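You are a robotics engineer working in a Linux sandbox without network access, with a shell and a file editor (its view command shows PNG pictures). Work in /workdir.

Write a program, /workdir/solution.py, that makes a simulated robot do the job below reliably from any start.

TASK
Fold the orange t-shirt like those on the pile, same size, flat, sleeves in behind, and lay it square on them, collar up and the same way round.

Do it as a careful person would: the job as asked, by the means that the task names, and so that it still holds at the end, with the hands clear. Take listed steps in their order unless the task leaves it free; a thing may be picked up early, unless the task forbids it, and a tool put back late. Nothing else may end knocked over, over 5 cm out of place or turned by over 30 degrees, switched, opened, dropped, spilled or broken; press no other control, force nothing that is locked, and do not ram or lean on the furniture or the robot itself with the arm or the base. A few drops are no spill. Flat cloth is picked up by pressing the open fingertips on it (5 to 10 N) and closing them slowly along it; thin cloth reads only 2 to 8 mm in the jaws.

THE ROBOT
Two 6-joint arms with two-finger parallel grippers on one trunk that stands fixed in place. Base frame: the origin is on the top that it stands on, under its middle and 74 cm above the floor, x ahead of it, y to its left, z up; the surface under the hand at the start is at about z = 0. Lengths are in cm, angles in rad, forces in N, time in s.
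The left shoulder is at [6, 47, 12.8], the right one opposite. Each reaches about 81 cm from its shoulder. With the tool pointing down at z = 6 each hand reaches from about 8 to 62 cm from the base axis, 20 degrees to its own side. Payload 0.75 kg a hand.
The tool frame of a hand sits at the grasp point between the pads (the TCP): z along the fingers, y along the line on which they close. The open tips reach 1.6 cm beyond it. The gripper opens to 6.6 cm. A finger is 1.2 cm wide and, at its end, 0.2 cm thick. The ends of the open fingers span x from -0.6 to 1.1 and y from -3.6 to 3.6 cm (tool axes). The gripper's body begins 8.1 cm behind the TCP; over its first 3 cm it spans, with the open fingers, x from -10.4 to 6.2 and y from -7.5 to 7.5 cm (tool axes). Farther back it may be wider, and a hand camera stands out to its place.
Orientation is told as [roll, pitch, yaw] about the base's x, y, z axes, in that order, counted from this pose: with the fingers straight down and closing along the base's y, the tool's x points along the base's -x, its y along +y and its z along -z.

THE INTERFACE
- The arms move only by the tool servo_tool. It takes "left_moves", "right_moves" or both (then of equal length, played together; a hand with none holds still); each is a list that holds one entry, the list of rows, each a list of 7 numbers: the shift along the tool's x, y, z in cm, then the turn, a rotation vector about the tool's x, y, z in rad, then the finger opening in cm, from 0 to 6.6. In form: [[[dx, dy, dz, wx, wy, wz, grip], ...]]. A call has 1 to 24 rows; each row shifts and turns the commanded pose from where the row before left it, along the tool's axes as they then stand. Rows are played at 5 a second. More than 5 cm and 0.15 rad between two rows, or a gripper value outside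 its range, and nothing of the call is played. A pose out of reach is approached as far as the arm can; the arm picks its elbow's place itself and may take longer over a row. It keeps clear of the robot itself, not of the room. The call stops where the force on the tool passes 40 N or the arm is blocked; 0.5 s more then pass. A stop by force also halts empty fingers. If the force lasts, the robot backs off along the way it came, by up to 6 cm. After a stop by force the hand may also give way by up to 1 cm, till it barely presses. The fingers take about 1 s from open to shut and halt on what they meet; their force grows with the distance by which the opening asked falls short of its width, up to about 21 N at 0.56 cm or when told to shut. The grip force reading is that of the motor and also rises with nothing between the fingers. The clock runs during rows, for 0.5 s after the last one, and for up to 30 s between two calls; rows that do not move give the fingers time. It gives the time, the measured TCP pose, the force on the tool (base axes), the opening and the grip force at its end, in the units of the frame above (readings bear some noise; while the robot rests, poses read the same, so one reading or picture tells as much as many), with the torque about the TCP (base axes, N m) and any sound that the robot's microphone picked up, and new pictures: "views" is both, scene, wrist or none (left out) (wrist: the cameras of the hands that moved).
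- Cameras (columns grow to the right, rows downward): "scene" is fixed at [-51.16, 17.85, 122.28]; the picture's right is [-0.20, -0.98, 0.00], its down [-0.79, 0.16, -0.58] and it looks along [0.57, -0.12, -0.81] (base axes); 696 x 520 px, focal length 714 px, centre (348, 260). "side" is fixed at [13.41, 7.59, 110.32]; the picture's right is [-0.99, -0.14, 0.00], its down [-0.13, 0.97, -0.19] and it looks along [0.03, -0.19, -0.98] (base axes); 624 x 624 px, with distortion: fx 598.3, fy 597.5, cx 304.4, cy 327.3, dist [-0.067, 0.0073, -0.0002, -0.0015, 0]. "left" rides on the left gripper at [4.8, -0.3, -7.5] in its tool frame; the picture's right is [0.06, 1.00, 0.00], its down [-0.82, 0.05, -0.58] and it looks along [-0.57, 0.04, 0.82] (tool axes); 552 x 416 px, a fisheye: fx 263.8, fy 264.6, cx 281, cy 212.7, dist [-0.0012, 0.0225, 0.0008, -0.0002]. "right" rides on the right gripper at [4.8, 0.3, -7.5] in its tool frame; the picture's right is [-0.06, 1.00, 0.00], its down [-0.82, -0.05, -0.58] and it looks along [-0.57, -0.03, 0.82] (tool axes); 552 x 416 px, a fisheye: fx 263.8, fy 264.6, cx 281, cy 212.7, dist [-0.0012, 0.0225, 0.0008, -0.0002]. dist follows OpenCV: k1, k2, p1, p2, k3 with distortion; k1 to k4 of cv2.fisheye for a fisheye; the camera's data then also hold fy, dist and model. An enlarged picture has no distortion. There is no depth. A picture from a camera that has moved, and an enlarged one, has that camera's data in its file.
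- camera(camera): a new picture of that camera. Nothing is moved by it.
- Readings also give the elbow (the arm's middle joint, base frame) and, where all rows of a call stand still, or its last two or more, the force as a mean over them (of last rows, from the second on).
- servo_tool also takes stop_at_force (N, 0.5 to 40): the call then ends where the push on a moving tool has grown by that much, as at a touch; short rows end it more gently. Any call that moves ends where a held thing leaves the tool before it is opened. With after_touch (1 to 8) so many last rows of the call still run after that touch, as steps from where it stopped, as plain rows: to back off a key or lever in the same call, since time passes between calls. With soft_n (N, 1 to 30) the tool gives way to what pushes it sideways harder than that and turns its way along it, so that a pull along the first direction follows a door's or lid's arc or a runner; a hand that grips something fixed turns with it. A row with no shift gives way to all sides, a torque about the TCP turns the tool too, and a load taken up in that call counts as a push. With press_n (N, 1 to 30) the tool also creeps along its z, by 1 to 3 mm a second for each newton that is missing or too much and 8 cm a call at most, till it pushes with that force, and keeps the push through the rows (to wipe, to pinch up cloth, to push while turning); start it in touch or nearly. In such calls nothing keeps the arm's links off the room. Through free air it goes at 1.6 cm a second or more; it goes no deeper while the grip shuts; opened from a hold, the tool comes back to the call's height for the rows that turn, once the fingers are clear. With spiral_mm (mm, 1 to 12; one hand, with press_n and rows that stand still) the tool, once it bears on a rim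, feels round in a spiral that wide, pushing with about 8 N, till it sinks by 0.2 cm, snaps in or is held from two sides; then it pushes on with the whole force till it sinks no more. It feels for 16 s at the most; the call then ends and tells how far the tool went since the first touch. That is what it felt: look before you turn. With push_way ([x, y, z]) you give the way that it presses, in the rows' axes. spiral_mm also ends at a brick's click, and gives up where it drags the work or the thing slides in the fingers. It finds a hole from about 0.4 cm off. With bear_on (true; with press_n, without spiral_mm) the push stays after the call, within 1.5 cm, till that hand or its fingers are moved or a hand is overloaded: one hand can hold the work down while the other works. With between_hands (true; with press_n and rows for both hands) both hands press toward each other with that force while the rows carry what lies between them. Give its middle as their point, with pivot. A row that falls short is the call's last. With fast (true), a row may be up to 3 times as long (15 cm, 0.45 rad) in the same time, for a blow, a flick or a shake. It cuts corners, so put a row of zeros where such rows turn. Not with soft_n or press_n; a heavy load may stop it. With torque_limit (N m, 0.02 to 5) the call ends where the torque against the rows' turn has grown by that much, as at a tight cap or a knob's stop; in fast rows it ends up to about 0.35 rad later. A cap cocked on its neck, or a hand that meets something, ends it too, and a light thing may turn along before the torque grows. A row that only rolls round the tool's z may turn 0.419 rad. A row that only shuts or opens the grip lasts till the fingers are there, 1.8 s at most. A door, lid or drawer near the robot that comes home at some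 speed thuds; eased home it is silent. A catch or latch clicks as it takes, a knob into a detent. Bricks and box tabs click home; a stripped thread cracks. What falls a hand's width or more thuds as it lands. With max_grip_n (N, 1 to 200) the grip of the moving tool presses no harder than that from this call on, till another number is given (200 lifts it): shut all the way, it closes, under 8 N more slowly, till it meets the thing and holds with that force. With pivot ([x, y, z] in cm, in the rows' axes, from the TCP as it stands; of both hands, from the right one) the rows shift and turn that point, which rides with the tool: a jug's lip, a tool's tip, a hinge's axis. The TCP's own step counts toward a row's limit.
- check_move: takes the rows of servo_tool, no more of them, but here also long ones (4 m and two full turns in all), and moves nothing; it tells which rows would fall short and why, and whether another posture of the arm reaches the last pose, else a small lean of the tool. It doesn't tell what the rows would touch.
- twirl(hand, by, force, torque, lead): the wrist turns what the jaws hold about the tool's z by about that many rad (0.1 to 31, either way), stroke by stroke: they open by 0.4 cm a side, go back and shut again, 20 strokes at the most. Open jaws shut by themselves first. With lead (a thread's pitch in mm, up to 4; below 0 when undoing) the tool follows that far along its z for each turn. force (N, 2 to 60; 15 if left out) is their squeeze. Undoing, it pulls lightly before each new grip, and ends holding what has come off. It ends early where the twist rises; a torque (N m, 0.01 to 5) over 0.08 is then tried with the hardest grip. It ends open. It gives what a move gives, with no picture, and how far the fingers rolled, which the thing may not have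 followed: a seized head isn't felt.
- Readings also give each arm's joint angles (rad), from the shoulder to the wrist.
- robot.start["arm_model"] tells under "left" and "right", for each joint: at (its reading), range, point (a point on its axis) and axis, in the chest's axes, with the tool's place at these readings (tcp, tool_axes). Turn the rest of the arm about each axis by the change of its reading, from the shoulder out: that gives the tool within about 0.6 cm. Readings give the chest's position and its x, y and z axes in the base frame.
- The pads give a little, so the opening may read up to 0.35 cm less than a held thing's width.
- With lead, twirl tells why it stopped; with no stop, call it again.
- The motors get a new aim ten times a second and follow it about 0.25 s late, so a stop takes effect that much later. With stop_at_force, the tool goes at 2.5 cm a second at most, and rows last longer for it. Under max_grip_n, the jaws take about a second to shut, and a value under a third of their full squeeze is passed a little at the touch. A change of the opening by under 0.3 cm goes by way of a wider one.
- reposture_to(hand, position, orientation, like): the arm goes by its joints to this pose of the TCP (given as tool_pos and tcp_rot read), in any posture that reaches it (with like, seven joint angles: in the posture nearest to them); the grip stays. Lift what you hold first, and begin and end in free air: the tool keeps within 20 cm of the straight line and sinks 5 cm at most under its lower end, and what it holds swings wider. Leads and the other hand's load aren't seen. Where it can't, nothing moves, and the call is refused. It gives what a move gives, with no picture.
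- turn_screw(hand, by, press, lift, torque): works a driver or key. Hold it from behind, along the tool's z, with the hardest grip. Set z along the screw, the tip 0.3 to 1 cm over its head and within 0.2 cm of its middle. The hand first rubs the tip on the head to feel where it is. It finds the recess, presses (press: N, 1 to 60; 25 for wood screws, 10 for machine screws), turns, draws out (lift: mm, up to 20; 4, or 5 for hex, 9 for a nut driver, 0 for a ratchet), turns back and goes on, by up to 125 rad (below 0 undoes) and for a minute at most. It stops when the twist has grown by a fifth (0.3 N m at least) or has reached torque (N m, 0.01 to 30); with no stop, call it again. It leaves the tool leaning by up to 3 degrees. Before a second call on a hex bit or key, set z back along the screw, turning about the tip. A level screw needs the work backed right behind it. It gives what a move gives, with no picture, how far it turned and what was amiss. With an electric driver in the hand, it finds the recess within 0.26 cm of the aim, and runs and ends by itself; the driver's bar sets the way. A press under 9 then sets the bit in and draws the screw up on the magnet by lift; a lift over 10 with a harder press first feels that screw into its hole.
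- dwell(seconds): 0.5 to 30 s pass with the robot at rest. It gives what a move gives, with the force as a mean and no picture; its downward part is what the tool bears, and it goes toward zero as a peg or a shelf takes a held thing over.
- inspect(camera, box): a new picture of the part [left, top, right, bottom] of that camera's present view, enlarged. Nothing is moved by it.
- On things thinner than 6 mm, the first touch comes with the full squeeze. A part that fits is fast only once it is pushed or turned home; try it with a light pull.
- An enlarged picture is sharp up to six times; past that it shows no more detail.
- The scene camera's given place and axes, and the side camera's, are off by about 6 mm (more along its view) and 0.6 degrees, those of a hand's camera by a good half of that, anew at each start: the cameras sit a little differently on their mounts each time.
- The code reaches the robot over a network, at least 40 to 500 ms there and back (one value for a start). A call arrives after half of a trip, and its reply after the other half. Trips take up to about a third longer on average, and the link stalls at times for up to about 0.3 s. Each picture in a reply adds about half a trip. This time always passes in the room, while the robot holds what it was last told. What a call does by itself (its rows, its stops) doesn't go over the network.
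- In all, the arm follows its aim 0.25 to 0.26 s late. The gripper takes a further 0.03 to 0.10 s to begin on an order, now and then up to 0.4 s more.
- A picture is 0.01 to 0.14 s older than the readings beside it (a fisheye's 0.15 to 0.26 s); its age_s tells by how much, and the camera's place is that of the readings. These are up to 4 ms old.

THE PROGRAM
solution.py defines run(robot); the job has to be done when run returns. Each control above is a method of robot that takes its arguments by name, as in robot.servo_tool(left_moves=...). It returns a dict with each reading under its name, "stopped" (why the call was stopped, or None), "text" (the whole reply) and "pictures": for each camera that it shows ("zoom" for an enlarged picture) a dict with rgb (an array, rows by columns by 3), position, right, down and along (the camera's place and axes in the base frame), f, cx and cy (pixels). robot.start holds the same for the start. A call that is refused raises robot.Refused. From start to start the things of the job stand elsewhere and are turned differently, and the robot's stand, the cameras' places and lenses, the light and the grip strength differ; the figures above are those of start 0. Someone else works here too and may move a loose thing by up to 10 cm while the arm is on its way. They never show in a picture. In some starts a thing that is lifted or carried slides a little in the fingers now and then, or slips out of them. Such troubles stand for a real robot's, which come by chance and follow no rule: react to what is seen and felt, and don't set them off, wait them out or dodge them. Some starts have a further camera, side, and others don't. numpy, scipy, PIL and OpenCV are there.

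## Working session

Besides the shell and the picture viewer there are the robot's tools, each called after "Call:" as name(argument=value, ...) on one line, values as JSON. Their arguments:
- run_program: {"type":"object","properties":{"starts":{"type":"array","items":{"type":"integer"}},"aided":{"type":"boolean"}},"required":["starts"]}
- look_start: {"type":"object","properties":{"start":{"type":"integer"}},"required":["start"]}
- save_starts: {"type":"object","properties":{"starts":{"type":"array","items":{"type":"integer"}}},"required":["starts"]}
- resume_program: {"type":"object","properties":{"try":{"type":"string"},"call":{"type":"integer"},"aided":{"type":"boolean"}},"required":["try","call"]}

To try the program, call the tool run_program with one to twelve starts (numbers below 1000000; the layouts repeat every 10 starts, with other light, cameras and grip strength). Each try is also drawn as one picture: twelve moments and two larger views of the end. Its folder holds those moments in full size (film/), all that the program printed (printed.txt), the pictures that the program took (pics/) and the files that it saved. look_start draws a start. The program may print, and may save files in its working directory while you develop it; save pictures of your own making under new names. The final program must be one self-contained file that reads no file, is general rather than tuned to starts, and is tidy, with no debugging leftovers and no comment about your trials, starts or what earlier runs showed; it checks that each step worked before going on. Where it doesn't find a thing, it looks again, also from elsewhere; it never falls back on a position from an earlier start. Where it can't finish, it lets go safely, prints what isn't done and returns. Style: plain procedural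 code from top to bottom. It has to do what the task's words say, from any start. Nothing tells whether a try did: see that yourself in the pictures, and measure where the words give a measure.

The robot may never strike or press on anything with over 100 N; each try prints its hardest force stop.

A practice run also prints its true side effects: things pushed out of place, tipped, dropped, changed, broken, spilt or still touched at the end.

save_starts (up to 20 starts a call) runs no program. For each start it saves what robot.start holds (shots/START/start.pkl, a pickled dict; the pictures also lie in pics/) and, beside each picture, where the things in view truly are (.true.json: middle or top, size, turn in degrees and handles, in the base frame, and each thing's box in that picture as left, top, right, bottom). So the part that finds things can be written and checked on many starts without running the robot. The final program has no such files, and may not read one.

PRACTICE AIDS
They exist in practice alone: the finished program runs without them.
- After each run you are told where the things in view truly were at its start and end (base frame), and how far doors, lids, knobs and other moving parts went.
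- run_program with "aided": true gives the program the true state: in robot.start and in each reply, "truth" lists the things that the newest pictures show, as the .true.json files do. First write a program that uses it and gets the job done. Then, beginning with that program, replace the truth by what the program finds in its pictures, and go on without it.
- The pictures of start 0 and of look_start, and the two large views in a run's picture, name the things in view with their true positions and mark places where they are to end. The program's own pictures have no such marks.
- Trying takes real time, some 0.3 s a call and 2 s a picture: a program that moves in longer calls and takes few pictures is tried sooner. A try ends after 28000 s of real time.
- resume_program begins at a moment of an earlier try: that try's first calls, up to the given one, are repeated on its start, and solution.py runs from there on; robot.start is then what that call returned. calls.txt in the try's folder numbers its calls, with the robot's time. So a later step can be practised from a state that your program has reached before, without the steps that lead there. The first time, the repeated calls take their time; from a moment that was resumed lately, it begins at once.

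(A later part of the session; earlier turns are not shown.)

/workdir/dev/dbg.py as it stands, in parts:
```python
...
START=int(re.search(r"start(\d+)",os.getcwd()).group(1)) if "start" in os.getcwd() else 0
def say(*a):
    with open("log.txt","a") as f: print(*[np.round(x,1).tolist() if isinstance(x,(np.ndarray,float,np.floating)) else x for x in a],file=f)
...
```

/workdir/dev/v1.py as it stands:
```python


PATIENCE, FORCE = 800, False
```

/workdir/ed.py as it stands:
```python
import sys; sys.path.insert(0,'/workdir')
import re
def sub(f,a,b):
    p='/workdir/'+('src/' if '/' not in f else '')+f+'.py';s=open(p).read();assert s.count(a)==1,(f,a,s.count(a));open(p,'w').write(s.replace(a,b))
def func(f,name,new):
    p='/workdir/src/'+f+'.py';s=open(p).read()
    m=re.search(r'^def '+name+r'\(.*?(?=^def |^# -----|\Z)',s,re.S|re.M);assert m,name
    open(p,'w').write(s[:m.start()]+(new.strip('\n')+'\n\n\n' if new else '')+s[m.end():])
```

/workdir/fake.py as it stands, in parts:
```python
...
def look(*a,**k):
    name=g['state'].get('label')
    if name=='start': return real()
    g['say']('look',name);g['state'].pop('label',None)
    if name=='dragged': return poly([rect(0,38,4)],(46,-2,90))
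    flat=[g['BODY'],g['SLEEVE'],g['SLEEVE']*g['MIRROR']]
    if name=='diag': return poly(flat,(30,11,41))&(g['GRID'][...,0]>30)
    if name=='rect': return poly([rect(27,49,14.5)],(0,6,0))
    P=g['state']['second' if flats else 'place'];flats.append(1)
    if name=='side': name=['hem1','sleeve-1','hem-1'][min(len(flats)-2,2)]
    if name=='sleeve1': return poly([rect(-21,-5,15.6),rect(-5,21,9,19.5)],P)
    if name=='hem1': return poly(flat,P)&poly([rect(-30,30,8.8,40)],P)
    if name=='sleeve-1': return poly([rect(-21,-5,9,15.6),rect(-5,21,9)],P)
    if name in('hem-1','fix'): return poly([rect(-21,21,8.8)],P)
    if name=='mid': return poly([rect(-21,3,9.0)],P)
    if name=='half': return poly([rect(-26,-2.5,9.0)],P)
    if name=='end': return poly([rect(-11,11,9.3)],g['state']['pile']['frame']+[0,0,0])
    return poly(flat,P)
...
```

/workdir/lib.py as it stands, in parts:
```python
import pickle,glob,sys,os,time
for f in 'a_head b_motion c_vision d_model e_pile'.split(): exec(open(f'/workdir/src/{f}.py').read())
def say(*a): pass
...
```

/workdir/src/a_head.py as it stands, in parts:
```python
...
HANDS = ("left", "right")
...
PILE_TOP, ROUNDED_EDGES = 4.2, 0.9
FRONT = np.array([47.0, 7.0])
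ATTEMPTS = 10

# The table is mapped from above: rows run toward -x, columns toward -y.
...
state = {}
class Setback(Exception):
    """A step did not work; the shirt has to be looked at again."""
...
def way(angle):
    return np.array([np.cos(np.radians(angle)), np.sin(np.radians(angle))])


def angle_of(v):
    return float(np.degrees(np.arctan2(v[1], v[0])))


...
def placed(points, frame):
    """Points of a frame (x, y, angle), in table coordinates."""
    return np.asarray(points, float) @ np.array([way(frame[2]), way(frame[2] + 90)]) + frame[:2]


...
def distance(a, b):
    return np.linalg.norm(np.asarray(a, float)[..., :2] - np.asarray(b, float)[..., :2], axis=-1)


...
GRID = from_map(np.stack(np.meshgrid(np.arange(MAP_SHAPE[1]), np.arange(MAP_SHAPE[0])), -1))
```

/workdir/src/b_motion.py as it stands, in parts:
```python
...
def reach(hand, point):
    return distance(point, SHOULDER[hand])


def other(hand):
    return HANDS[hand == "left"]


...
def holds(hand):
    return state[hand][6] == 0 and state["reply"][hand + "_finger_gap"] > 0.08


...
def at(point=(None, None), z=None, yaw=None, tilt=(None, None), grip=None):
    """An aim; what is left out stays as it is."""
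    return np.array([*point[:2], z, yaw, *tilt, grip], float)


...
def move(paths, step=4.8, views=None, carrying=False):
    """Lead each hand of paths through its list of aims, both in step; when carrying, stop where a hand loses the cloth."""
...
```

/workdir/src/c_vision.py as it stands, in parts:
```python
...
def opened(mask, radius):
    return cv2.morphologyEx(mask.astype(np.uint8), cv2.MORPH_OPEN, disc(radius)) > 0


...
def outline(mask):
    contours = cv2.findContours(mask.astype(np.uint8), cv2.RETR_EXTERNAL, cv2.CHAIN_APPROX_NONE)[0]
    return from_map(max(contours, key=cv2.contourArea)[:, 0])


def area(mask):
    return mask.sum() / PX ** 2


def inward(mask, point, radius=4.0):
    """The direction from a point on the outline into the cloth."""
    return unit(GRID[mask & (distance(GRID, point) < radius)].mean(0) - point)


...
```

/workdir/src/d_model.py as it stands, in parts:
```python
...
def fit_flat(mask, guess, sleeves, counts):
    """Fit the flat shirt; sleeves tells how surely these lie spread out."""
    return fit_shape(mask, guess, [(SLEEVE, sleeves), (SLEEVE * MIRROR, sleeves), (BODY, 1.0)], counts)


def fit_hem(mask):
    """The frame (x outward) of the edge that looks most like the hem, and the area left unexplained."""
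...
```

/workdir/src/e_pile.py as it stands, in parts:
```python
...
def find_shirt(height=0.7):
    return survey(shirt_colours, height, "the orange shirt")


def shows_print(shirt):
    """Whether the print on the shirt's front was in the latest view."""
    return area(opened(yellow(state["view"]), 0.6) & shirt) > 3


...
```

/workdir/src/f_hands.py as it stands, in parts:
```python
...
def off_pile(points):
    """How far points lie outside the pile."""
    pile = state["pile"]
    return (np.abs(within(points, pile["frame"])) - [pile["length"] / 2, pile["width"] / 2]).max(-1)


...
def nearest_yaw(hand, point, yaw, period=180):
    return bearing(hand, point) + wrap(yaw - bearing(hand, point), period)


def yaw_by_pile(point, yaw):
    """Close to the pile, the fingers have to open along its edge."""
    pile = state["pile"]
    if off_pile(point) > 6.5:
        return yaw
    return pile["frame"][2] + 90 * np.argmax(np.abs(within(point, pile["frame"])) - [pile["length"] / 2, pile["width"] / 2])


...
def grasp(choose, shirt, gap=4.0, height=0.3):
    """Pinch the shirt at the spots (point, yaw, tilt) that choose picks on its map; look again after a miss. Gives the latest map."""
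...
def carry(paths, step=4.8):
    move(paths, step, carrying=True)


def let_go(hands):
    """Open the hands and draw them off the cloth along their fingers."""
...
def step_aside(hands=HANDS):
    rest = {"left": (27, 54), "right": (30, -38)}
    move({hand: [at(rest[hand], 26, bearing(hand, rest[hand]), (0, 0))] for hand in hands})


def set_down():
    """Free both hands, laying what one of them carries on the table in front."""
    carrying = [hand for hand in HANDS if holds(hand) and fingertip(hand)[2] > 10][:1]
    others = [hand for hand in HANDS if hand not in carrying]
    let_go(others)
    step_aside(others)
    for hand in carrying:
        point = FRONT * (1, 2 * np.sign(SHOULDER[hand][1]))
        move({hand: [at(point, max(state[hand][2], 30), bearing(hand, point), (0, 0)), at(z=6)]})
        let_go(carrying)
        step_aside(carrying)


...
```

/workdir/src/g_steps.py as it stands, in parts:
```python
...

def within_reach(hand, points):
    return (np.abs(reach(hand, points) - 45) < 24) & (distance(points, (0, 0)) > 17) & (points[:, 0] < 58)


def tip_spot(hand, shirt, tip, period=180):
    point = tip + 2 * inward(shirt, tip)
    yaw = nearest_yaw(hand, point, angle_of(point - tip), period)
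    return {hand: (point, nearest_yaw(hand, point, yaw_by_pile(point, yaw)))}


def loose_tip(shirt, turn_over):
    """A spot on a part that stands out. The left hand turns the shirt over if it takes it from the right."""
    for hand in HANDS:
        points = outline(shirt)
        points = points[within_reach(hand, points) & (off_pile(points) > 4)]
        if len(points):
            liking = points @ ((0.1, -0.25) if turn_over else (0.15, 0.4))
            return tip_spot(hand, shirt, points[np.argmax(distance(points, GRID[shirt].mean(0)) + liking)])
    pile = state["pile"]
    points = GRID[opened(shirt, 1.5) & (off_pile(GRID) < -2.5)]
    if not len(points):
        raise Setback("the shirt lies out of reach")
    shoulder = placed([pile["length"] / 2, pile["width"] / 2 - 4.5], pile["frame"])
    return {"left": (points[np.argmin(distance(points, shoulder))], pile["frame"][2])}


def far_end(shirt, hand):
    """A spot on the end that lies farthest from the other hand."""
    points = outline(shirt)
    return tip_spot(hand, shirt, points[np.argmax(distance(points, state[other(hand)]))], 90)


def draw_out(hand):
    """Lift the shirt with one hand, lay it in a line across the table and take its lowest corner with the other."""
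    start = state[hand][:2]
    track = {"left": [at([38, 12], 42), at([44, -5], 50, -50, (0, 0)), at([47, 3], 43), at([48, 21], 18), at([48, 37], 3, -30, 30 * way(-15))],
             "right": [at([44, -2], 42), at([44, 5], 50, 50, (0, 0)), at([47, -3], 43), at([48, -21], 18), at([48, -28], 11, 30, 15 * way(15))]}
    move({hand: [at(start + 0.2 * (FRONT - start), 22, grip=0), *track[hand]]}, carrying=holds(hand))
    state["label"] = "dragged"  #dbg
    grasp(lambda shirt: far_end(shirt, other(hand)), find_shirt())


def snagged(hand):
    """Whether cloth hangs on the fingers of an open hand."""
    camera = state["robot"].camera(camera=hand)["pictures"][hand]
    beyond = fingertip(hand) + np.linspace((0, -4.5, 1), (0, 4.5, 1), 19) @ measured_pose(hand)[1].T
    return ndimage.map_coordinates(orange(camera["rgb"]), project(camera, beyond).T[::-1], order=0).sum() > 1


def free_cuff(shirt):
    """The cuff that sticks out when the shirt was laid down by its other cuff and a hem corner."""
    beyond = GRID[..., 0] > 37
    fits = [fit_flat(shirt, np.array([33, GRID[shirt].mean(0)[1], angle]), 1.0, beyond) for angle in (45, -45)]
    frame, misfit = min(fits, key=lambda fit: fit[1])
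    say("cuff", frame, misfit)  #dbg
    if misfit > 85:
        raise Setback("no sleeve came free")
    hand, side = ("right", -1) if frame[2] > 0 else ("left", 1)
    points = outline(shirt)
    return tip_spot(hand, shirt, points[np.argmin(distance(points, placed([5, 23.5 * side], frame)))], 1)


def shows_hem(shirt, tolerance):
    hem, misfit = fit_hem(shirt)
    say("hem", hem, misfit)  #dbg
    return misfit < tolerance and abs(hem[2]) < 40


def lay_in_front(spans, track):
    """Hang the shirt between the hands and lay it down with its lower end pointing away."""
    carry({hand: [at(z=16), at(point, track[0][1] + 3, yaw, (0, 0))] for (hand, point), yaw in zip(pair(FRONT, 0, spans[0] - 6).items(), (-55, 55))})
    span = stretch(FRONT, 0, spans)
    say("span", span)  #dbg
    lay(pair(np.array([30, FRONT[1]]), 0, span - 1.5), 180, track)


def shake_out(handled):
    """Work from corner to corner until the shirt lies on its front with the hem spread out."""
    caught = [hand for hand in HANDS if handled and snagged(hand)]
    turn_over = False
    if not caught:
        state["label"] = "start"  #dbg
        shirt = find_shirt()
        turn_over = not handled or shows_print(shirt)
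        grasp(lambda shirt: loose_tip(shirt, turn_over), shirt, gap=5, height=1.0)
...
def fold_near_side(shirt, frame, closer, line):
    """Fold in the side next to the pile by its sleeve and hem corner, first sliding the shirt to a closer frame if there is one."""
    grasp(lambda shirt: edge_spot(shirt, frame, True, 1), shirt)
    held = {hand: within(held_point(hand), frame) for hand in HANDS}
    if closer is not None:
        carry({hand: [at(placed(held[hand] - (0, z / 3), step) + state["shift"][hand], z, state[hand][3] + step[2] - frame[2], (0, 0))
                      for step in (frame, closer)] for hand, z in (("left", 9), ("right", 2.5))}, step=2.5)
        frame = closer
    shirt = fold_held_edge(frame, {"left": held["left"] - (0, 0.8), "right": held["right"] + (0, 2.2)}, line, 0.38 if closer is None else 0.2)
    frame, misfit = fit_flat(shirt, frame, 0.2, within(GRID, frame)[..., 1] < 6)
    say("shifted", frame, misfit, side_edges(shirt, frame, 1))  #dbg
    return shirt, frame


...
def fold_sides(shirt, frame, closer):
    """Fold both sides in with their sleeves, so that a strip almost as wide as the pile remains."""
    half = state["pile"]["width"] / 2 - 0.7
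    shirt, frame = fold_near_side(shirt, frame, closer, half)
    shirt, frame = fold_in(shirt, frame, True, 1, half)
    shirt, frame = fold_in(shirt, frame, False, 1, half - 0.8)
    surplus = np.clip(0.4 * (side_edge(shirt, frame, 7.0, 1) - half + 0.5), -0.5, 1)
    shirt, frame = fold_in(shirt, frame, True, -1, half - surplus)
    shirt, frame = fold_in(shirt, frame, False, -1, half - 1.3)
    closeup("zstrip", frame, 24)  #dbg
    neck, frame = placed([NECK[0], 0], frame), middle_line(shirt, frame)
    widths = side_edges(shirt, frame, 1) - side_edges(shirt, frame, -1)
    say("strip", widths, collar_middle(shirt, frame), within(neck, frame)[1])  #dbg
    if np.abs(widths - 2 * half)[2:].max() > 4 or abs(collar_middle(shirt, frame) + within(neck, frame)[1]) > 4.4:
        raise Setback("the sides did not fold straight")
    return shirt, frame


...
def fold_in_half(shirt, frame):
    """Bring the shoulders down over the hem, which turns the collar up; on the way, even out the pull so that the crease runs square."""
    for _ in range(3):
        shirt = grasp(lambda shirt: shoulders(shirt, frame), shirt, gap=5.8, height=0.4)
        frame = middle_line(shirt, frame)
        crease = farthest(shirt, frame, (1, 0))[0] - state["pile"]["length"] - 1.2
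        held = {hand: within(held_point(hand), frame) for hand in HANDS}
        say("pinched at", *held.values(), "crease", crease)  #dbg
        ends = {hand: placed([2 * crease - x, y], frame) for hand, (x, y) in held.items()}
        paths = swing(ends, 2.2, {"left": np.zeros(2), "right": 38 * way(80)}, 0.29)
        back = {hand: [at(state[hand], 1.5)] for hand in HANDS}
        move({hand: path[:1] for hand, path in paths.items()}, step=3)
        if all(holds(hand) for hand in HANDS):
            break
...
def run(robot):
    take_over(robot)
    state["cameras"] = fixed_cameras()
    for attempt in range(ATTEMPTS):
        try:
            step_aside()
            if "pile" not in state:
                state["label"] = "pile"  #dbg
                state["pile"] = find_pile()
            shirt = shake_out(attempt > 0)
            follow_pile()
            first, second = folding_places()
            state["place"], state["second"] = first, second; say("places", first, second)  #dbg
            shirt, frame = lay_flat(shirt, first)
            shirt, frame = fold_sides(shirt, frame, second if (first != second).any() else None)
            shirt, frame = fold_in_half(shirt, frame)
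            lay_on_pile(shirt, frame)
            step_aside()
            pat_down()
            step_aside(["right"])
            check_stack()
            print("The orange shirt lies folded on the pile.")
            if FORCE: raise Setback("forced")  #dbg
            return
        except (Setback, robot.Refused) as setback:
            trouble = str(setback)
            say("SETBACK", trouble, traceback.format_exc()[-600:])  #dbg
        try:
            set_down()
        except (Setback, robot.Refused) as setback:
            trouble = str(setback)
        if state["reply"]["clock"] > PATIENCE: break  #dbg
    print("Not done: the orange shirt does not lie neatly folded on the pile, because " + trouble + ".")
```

View /workdir/v/a.png

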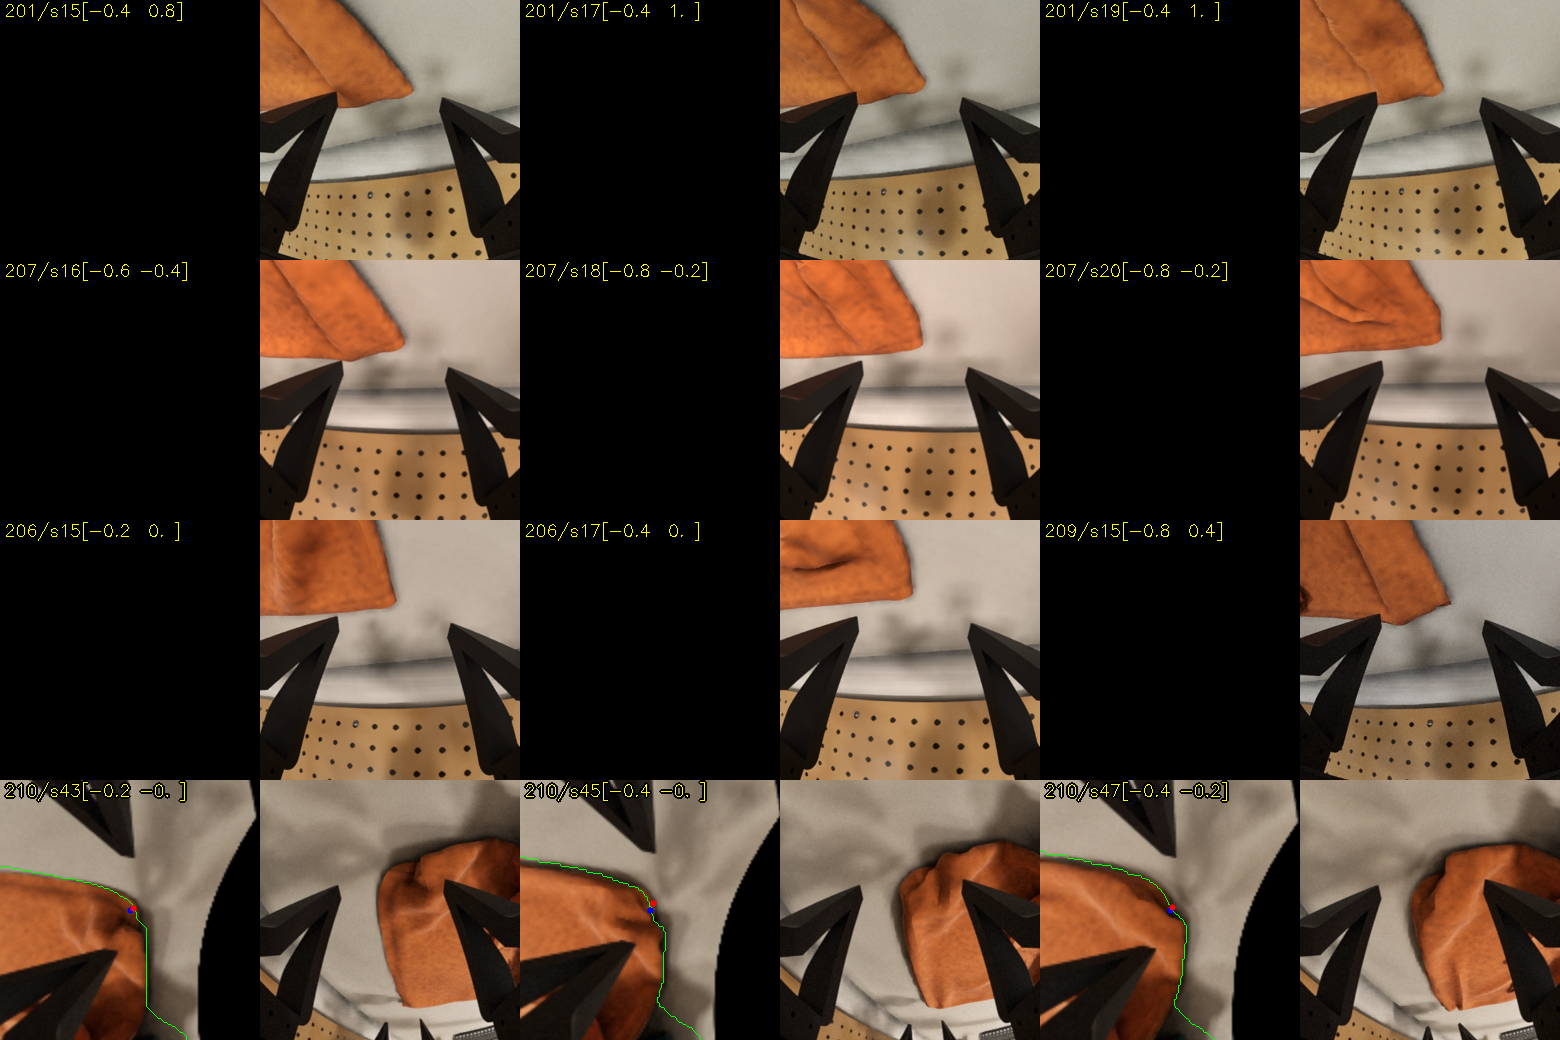

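```bash
cd /workdir; cat > /tmp/e.py <<'EOF'
from ed import *
sub('b_motion','> 0.08','> 0.05')
sub('a_head','FRONT = np.array([47.0, 7.0])\n','FRONT = np.array([47.0, 7.0])\nLEFTWARD, RIGHTWARD, OUTWARD = (0.15, 0.4), (0.1, -0.25), (1.0, 0.0)\n')
func('g_steps','within_reach','''
def within_reach(hand, points):
    """Which points a hand can pinch; the farther it reaches, the more it leans and the more room it needs from the pile."""
    far = reach(hand, points)
    return ((np.abs(far - 45) < 24) & (distance(points, (0, 0)) > 17) & (points[:, 0] < 58)
            & (off_pile(points) > np.interp(far, (50, 62), (5.5, 11))))
''')
func('g_steps','tip_spot','''
def tip_spot(hand, shirt, tip, depth, period):
    point = tip + depth * inward(shirt, tip)
    yaw = nearest_yaw(hand, point, angle_of(point - tip), period)
    return {hand: (point, nearest_yaw(hand, point, yaw_by_pile(point, yaw)))}
''')
func('g_steps','loose_tip','''
def loose_tip(shirt, liking):
    """A spot on a part that stands out, by preference in a direction; or on the shoulder, if the shirt lies on the pile."""
    for hand in HANDS:
        points = outline(shirt)
        points = points[within_reach(hand, points)]
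        if len(points):
            return tip_spot(hand, shirt, points[np.argmax(distance(points, GRID[shirt].mean(0)) + points @ liking)], 1.8, 180)
    pile = state["pile"]
    points = GRID[opened(shirt, 1.5) & (off_pile(GRID) < -2.5)]
    if not len(points):
        raise Setback("the shirt lies out of reach")
    shoulder = placed([pile["length"] / 2, pile["width"] / 2 - 4.5], pile["frame"])
    return {"left": (points[np.argmin(distance(points, shoulder))], pile["frame"][2])}
''')
sub('g_steps','state[other(hand)]))], 90)','state[other(hand)]))], 1.5, 90)')
func('g_steps','draw_out','''
def draw_out(hand):
    """Lift the shirt with one hand, trail it in a line across the table and take its lowest corner with the other."""
    start = state[hand][:2]
    track = {"left": [at([38, 12], 42), at([44, -8], 50, -50, (0, 0)), at([47, 16], 33), at([48, 39], 3, -30, 30 * way(-15))],
             "right": [at([44, -2], 42), at([44, 8], 50, 50, (0, 0)), at([47, -18], 33), at([47, -30], 12, 30, 15 * way(15))]}
    move({hand: [at(start + 0.2 * (FRONT - start), 22, grip=0), *track[hand]]}, carrying=holds(hand))
    state["label"] = "dragged"  #dbg
    grasp(lambda shirt: far_end(shirt, other(hand)), find_shirt())
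''')
func('g_steps','free_cuff','''
def take_up(liking):
    """Pinch a part of the shirt that stands out, unless it hangs on a finger already; gives the hand that has it."""
    for hand in HANDS:
        if snagged(hand):
            return hand
    state["label"] = "start"  #dbg
    grasp(lambda shirt: loose_tip(shirt, liking), find_shirt(), gap=5, height=1.0)
    hand = next(hand for hand in HANDS if holds(hand))
    if not state["shift"][other(hand)].any():
        state["shift"][other(hand)] = state["shift"][hand]
    return hand


def free_cuff(shirt):
    """The cuff that sticks out when the shirt was laid down by its other cuff and a hem corner, if it lies so."""
    beyond = GRID[..., 0] > 37
    fits = [fit_flat(shirt, np.array([33, GRID[shirt].mean(0)[1], angle]), 1.0, beyond) for angle in (45, -45)]
    frame, misfit = min(fits, key=lambda fit: fit[1])
    say("cuff", frame, misfit, area(shirt & (GRID[..., 0] > 45)))  #dbg
    if misfit > 85 or not 20 < abs(frame[2]) < 70 or area(shirt & (GRID[..., 0] > 45)) < 120:
        return {}
    hand, side = ("right", -1) if frame[2] > 0 else ("left", 1)
    points = outline(shirt)
    return tip_spot(hand, shirt, points[np.argmin(distance(points, placed([5, 23.5 * side], frame)))], 2.0, 1)
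''')
func('g_steps','shows_hem','''
def shows_hem(shirt, tolerance):
    hem, misfit = fit_hem(shirt)
    say("hem", hem, misfit)  #dbg
    return misfit < tolerance and abs(hem[2]) < 20
''')
func('g_steps','shake_out','''
def lay_by_cuffs():
    """Lay the shirt down by the corners that the hands hold, then by both cuffs; tells whether its hem then lies spread out."""
    lay_in_front((43, 46, 48, 50, 52), [(24, 30, 0), (24, 27, 0), (19, 22, 0), (12.5, 14, 0), (4, 4.5, 0), (1, 2, 0)])
    state["label"] = "diag"  #dbg
    shirt = find_shirt()
    if not shows_hem(shirt, 22):
        cuff = free_cuff(shirt)
        if not cuff:
            return False
        let_go(cuff)
        grasp(lambda shirt: {hand: free_cuff(shirt).get(hand, spot) for hand, spot in cuff.items()}, shirt)
    lay_in_front((41, 43.5), [(24, 35, 0)] * 3 + [(23, 33, 0), (5, 17, 0), (1, 8, 0), (0, 2, 0)])
    state["label"] = "rect"  #dbg
    return shows_hem(find_shirt(), 30)


def shake_out(folded):
    """Work from corner to corner until the shirt lies on its front with the hem spread out."""
    liking = LEFTWARD if folded else RIGHTWARD
    for _ in range(5):
        hand = take_up(liking)
        say("shake", hand, folded, liking)  #dbg
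        draw_out(hand)
        if folded:
            put_down([hand])
            draw_out(other(hand))
        spread = lay_by_cuffs()
        face_up = spread and shows_print(GRID[..., 0] < 58)
        if face_up:
            # The shirt turns over when the left hand goes on with the right hand's cuff.
            put_down(["left"])
            carry({"right": [at(z=20), at([43, -18], 46), at([44, -3], 25), at([42, 12], 6)]})
        put_down(["right"] if face_up else HANDS)
        if spread and not face_up:
            state["label"] = "ready"  #dbg
            return find_shirt()
        folded, liking = False, LEFTWARD if face_up else OUTWARD
        if state["reply"]["clock"] > PATIENCE: break  #dbg
    raise Setback("the shirt did not open out on its front")
''')
sub('f_hands','def set_down():','''def put_down(hands=HANDS):
    let_go(hands)
    step_aside(hands)


def free_hands():''')
sub('g_steps','set_down()','free_hands()')
for f in('f_hands','g_steps'):
    p=f'src/{f}.py';s=open(p).read()
    s=re.sub(r'let_go\((spots|others|carrying|held|\["left"\])\)\n +step_aside\(\1\)',r'put_down(\1)',s)
    s=re.sub(r'let_go\(HANDS\)\n +step_aside\(\)',r'put_down()',s);open(p,'w').write(s)
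sub('g_steps','held["right"] + (0, 2.2)','held["right"] + (0, 2.9)')
sub('g_steps','half - 1.3)','half - 2.1)')
sub('g_steps','half - surplus)','half + 0.2 - surplus)')
sub('g_steps','state["pile"]["length"] - 1.2','state["pile"]["length"] - 0.8')
sub('g_steps','''            shirt = shake_out(attempt > 0)
''','''            shirt = shake_out(attempt > 0)
            if FORCE and "halved" in state: return print("spread again")  #dbg
''')
sub('g_steps','''            shirt, frame = fold_in_half(shirt, frame)
''','''            state["halved"] = 1  #dbg
            shirt, frame = fold_in_half(shirt, frame)
''')
sub('./fake',"if name=='rect':","if name in('rect','ready'):")
open('dev/v1.py','w').write('''

PATIENCE, FORCE = 420, START % 2 == 0
''')
EOF
python3 /tmp/e.py; grep -n "shows_print" src/*.py | cut -c1-140
```

```text
src/e_pile.py:62:def shows_print(shirt):
src/g_steps.py:121:        face_up = spread and shows_print(GRID[..., 0] < 58)
src/g_steps.py:196:    if misfit > 140 or shows_print(shirt):
src/g_steps.py:341:            and sticking_out < tolerance - 1 and area(shirt) > fill * length * width and not shows_print(shirt))
```

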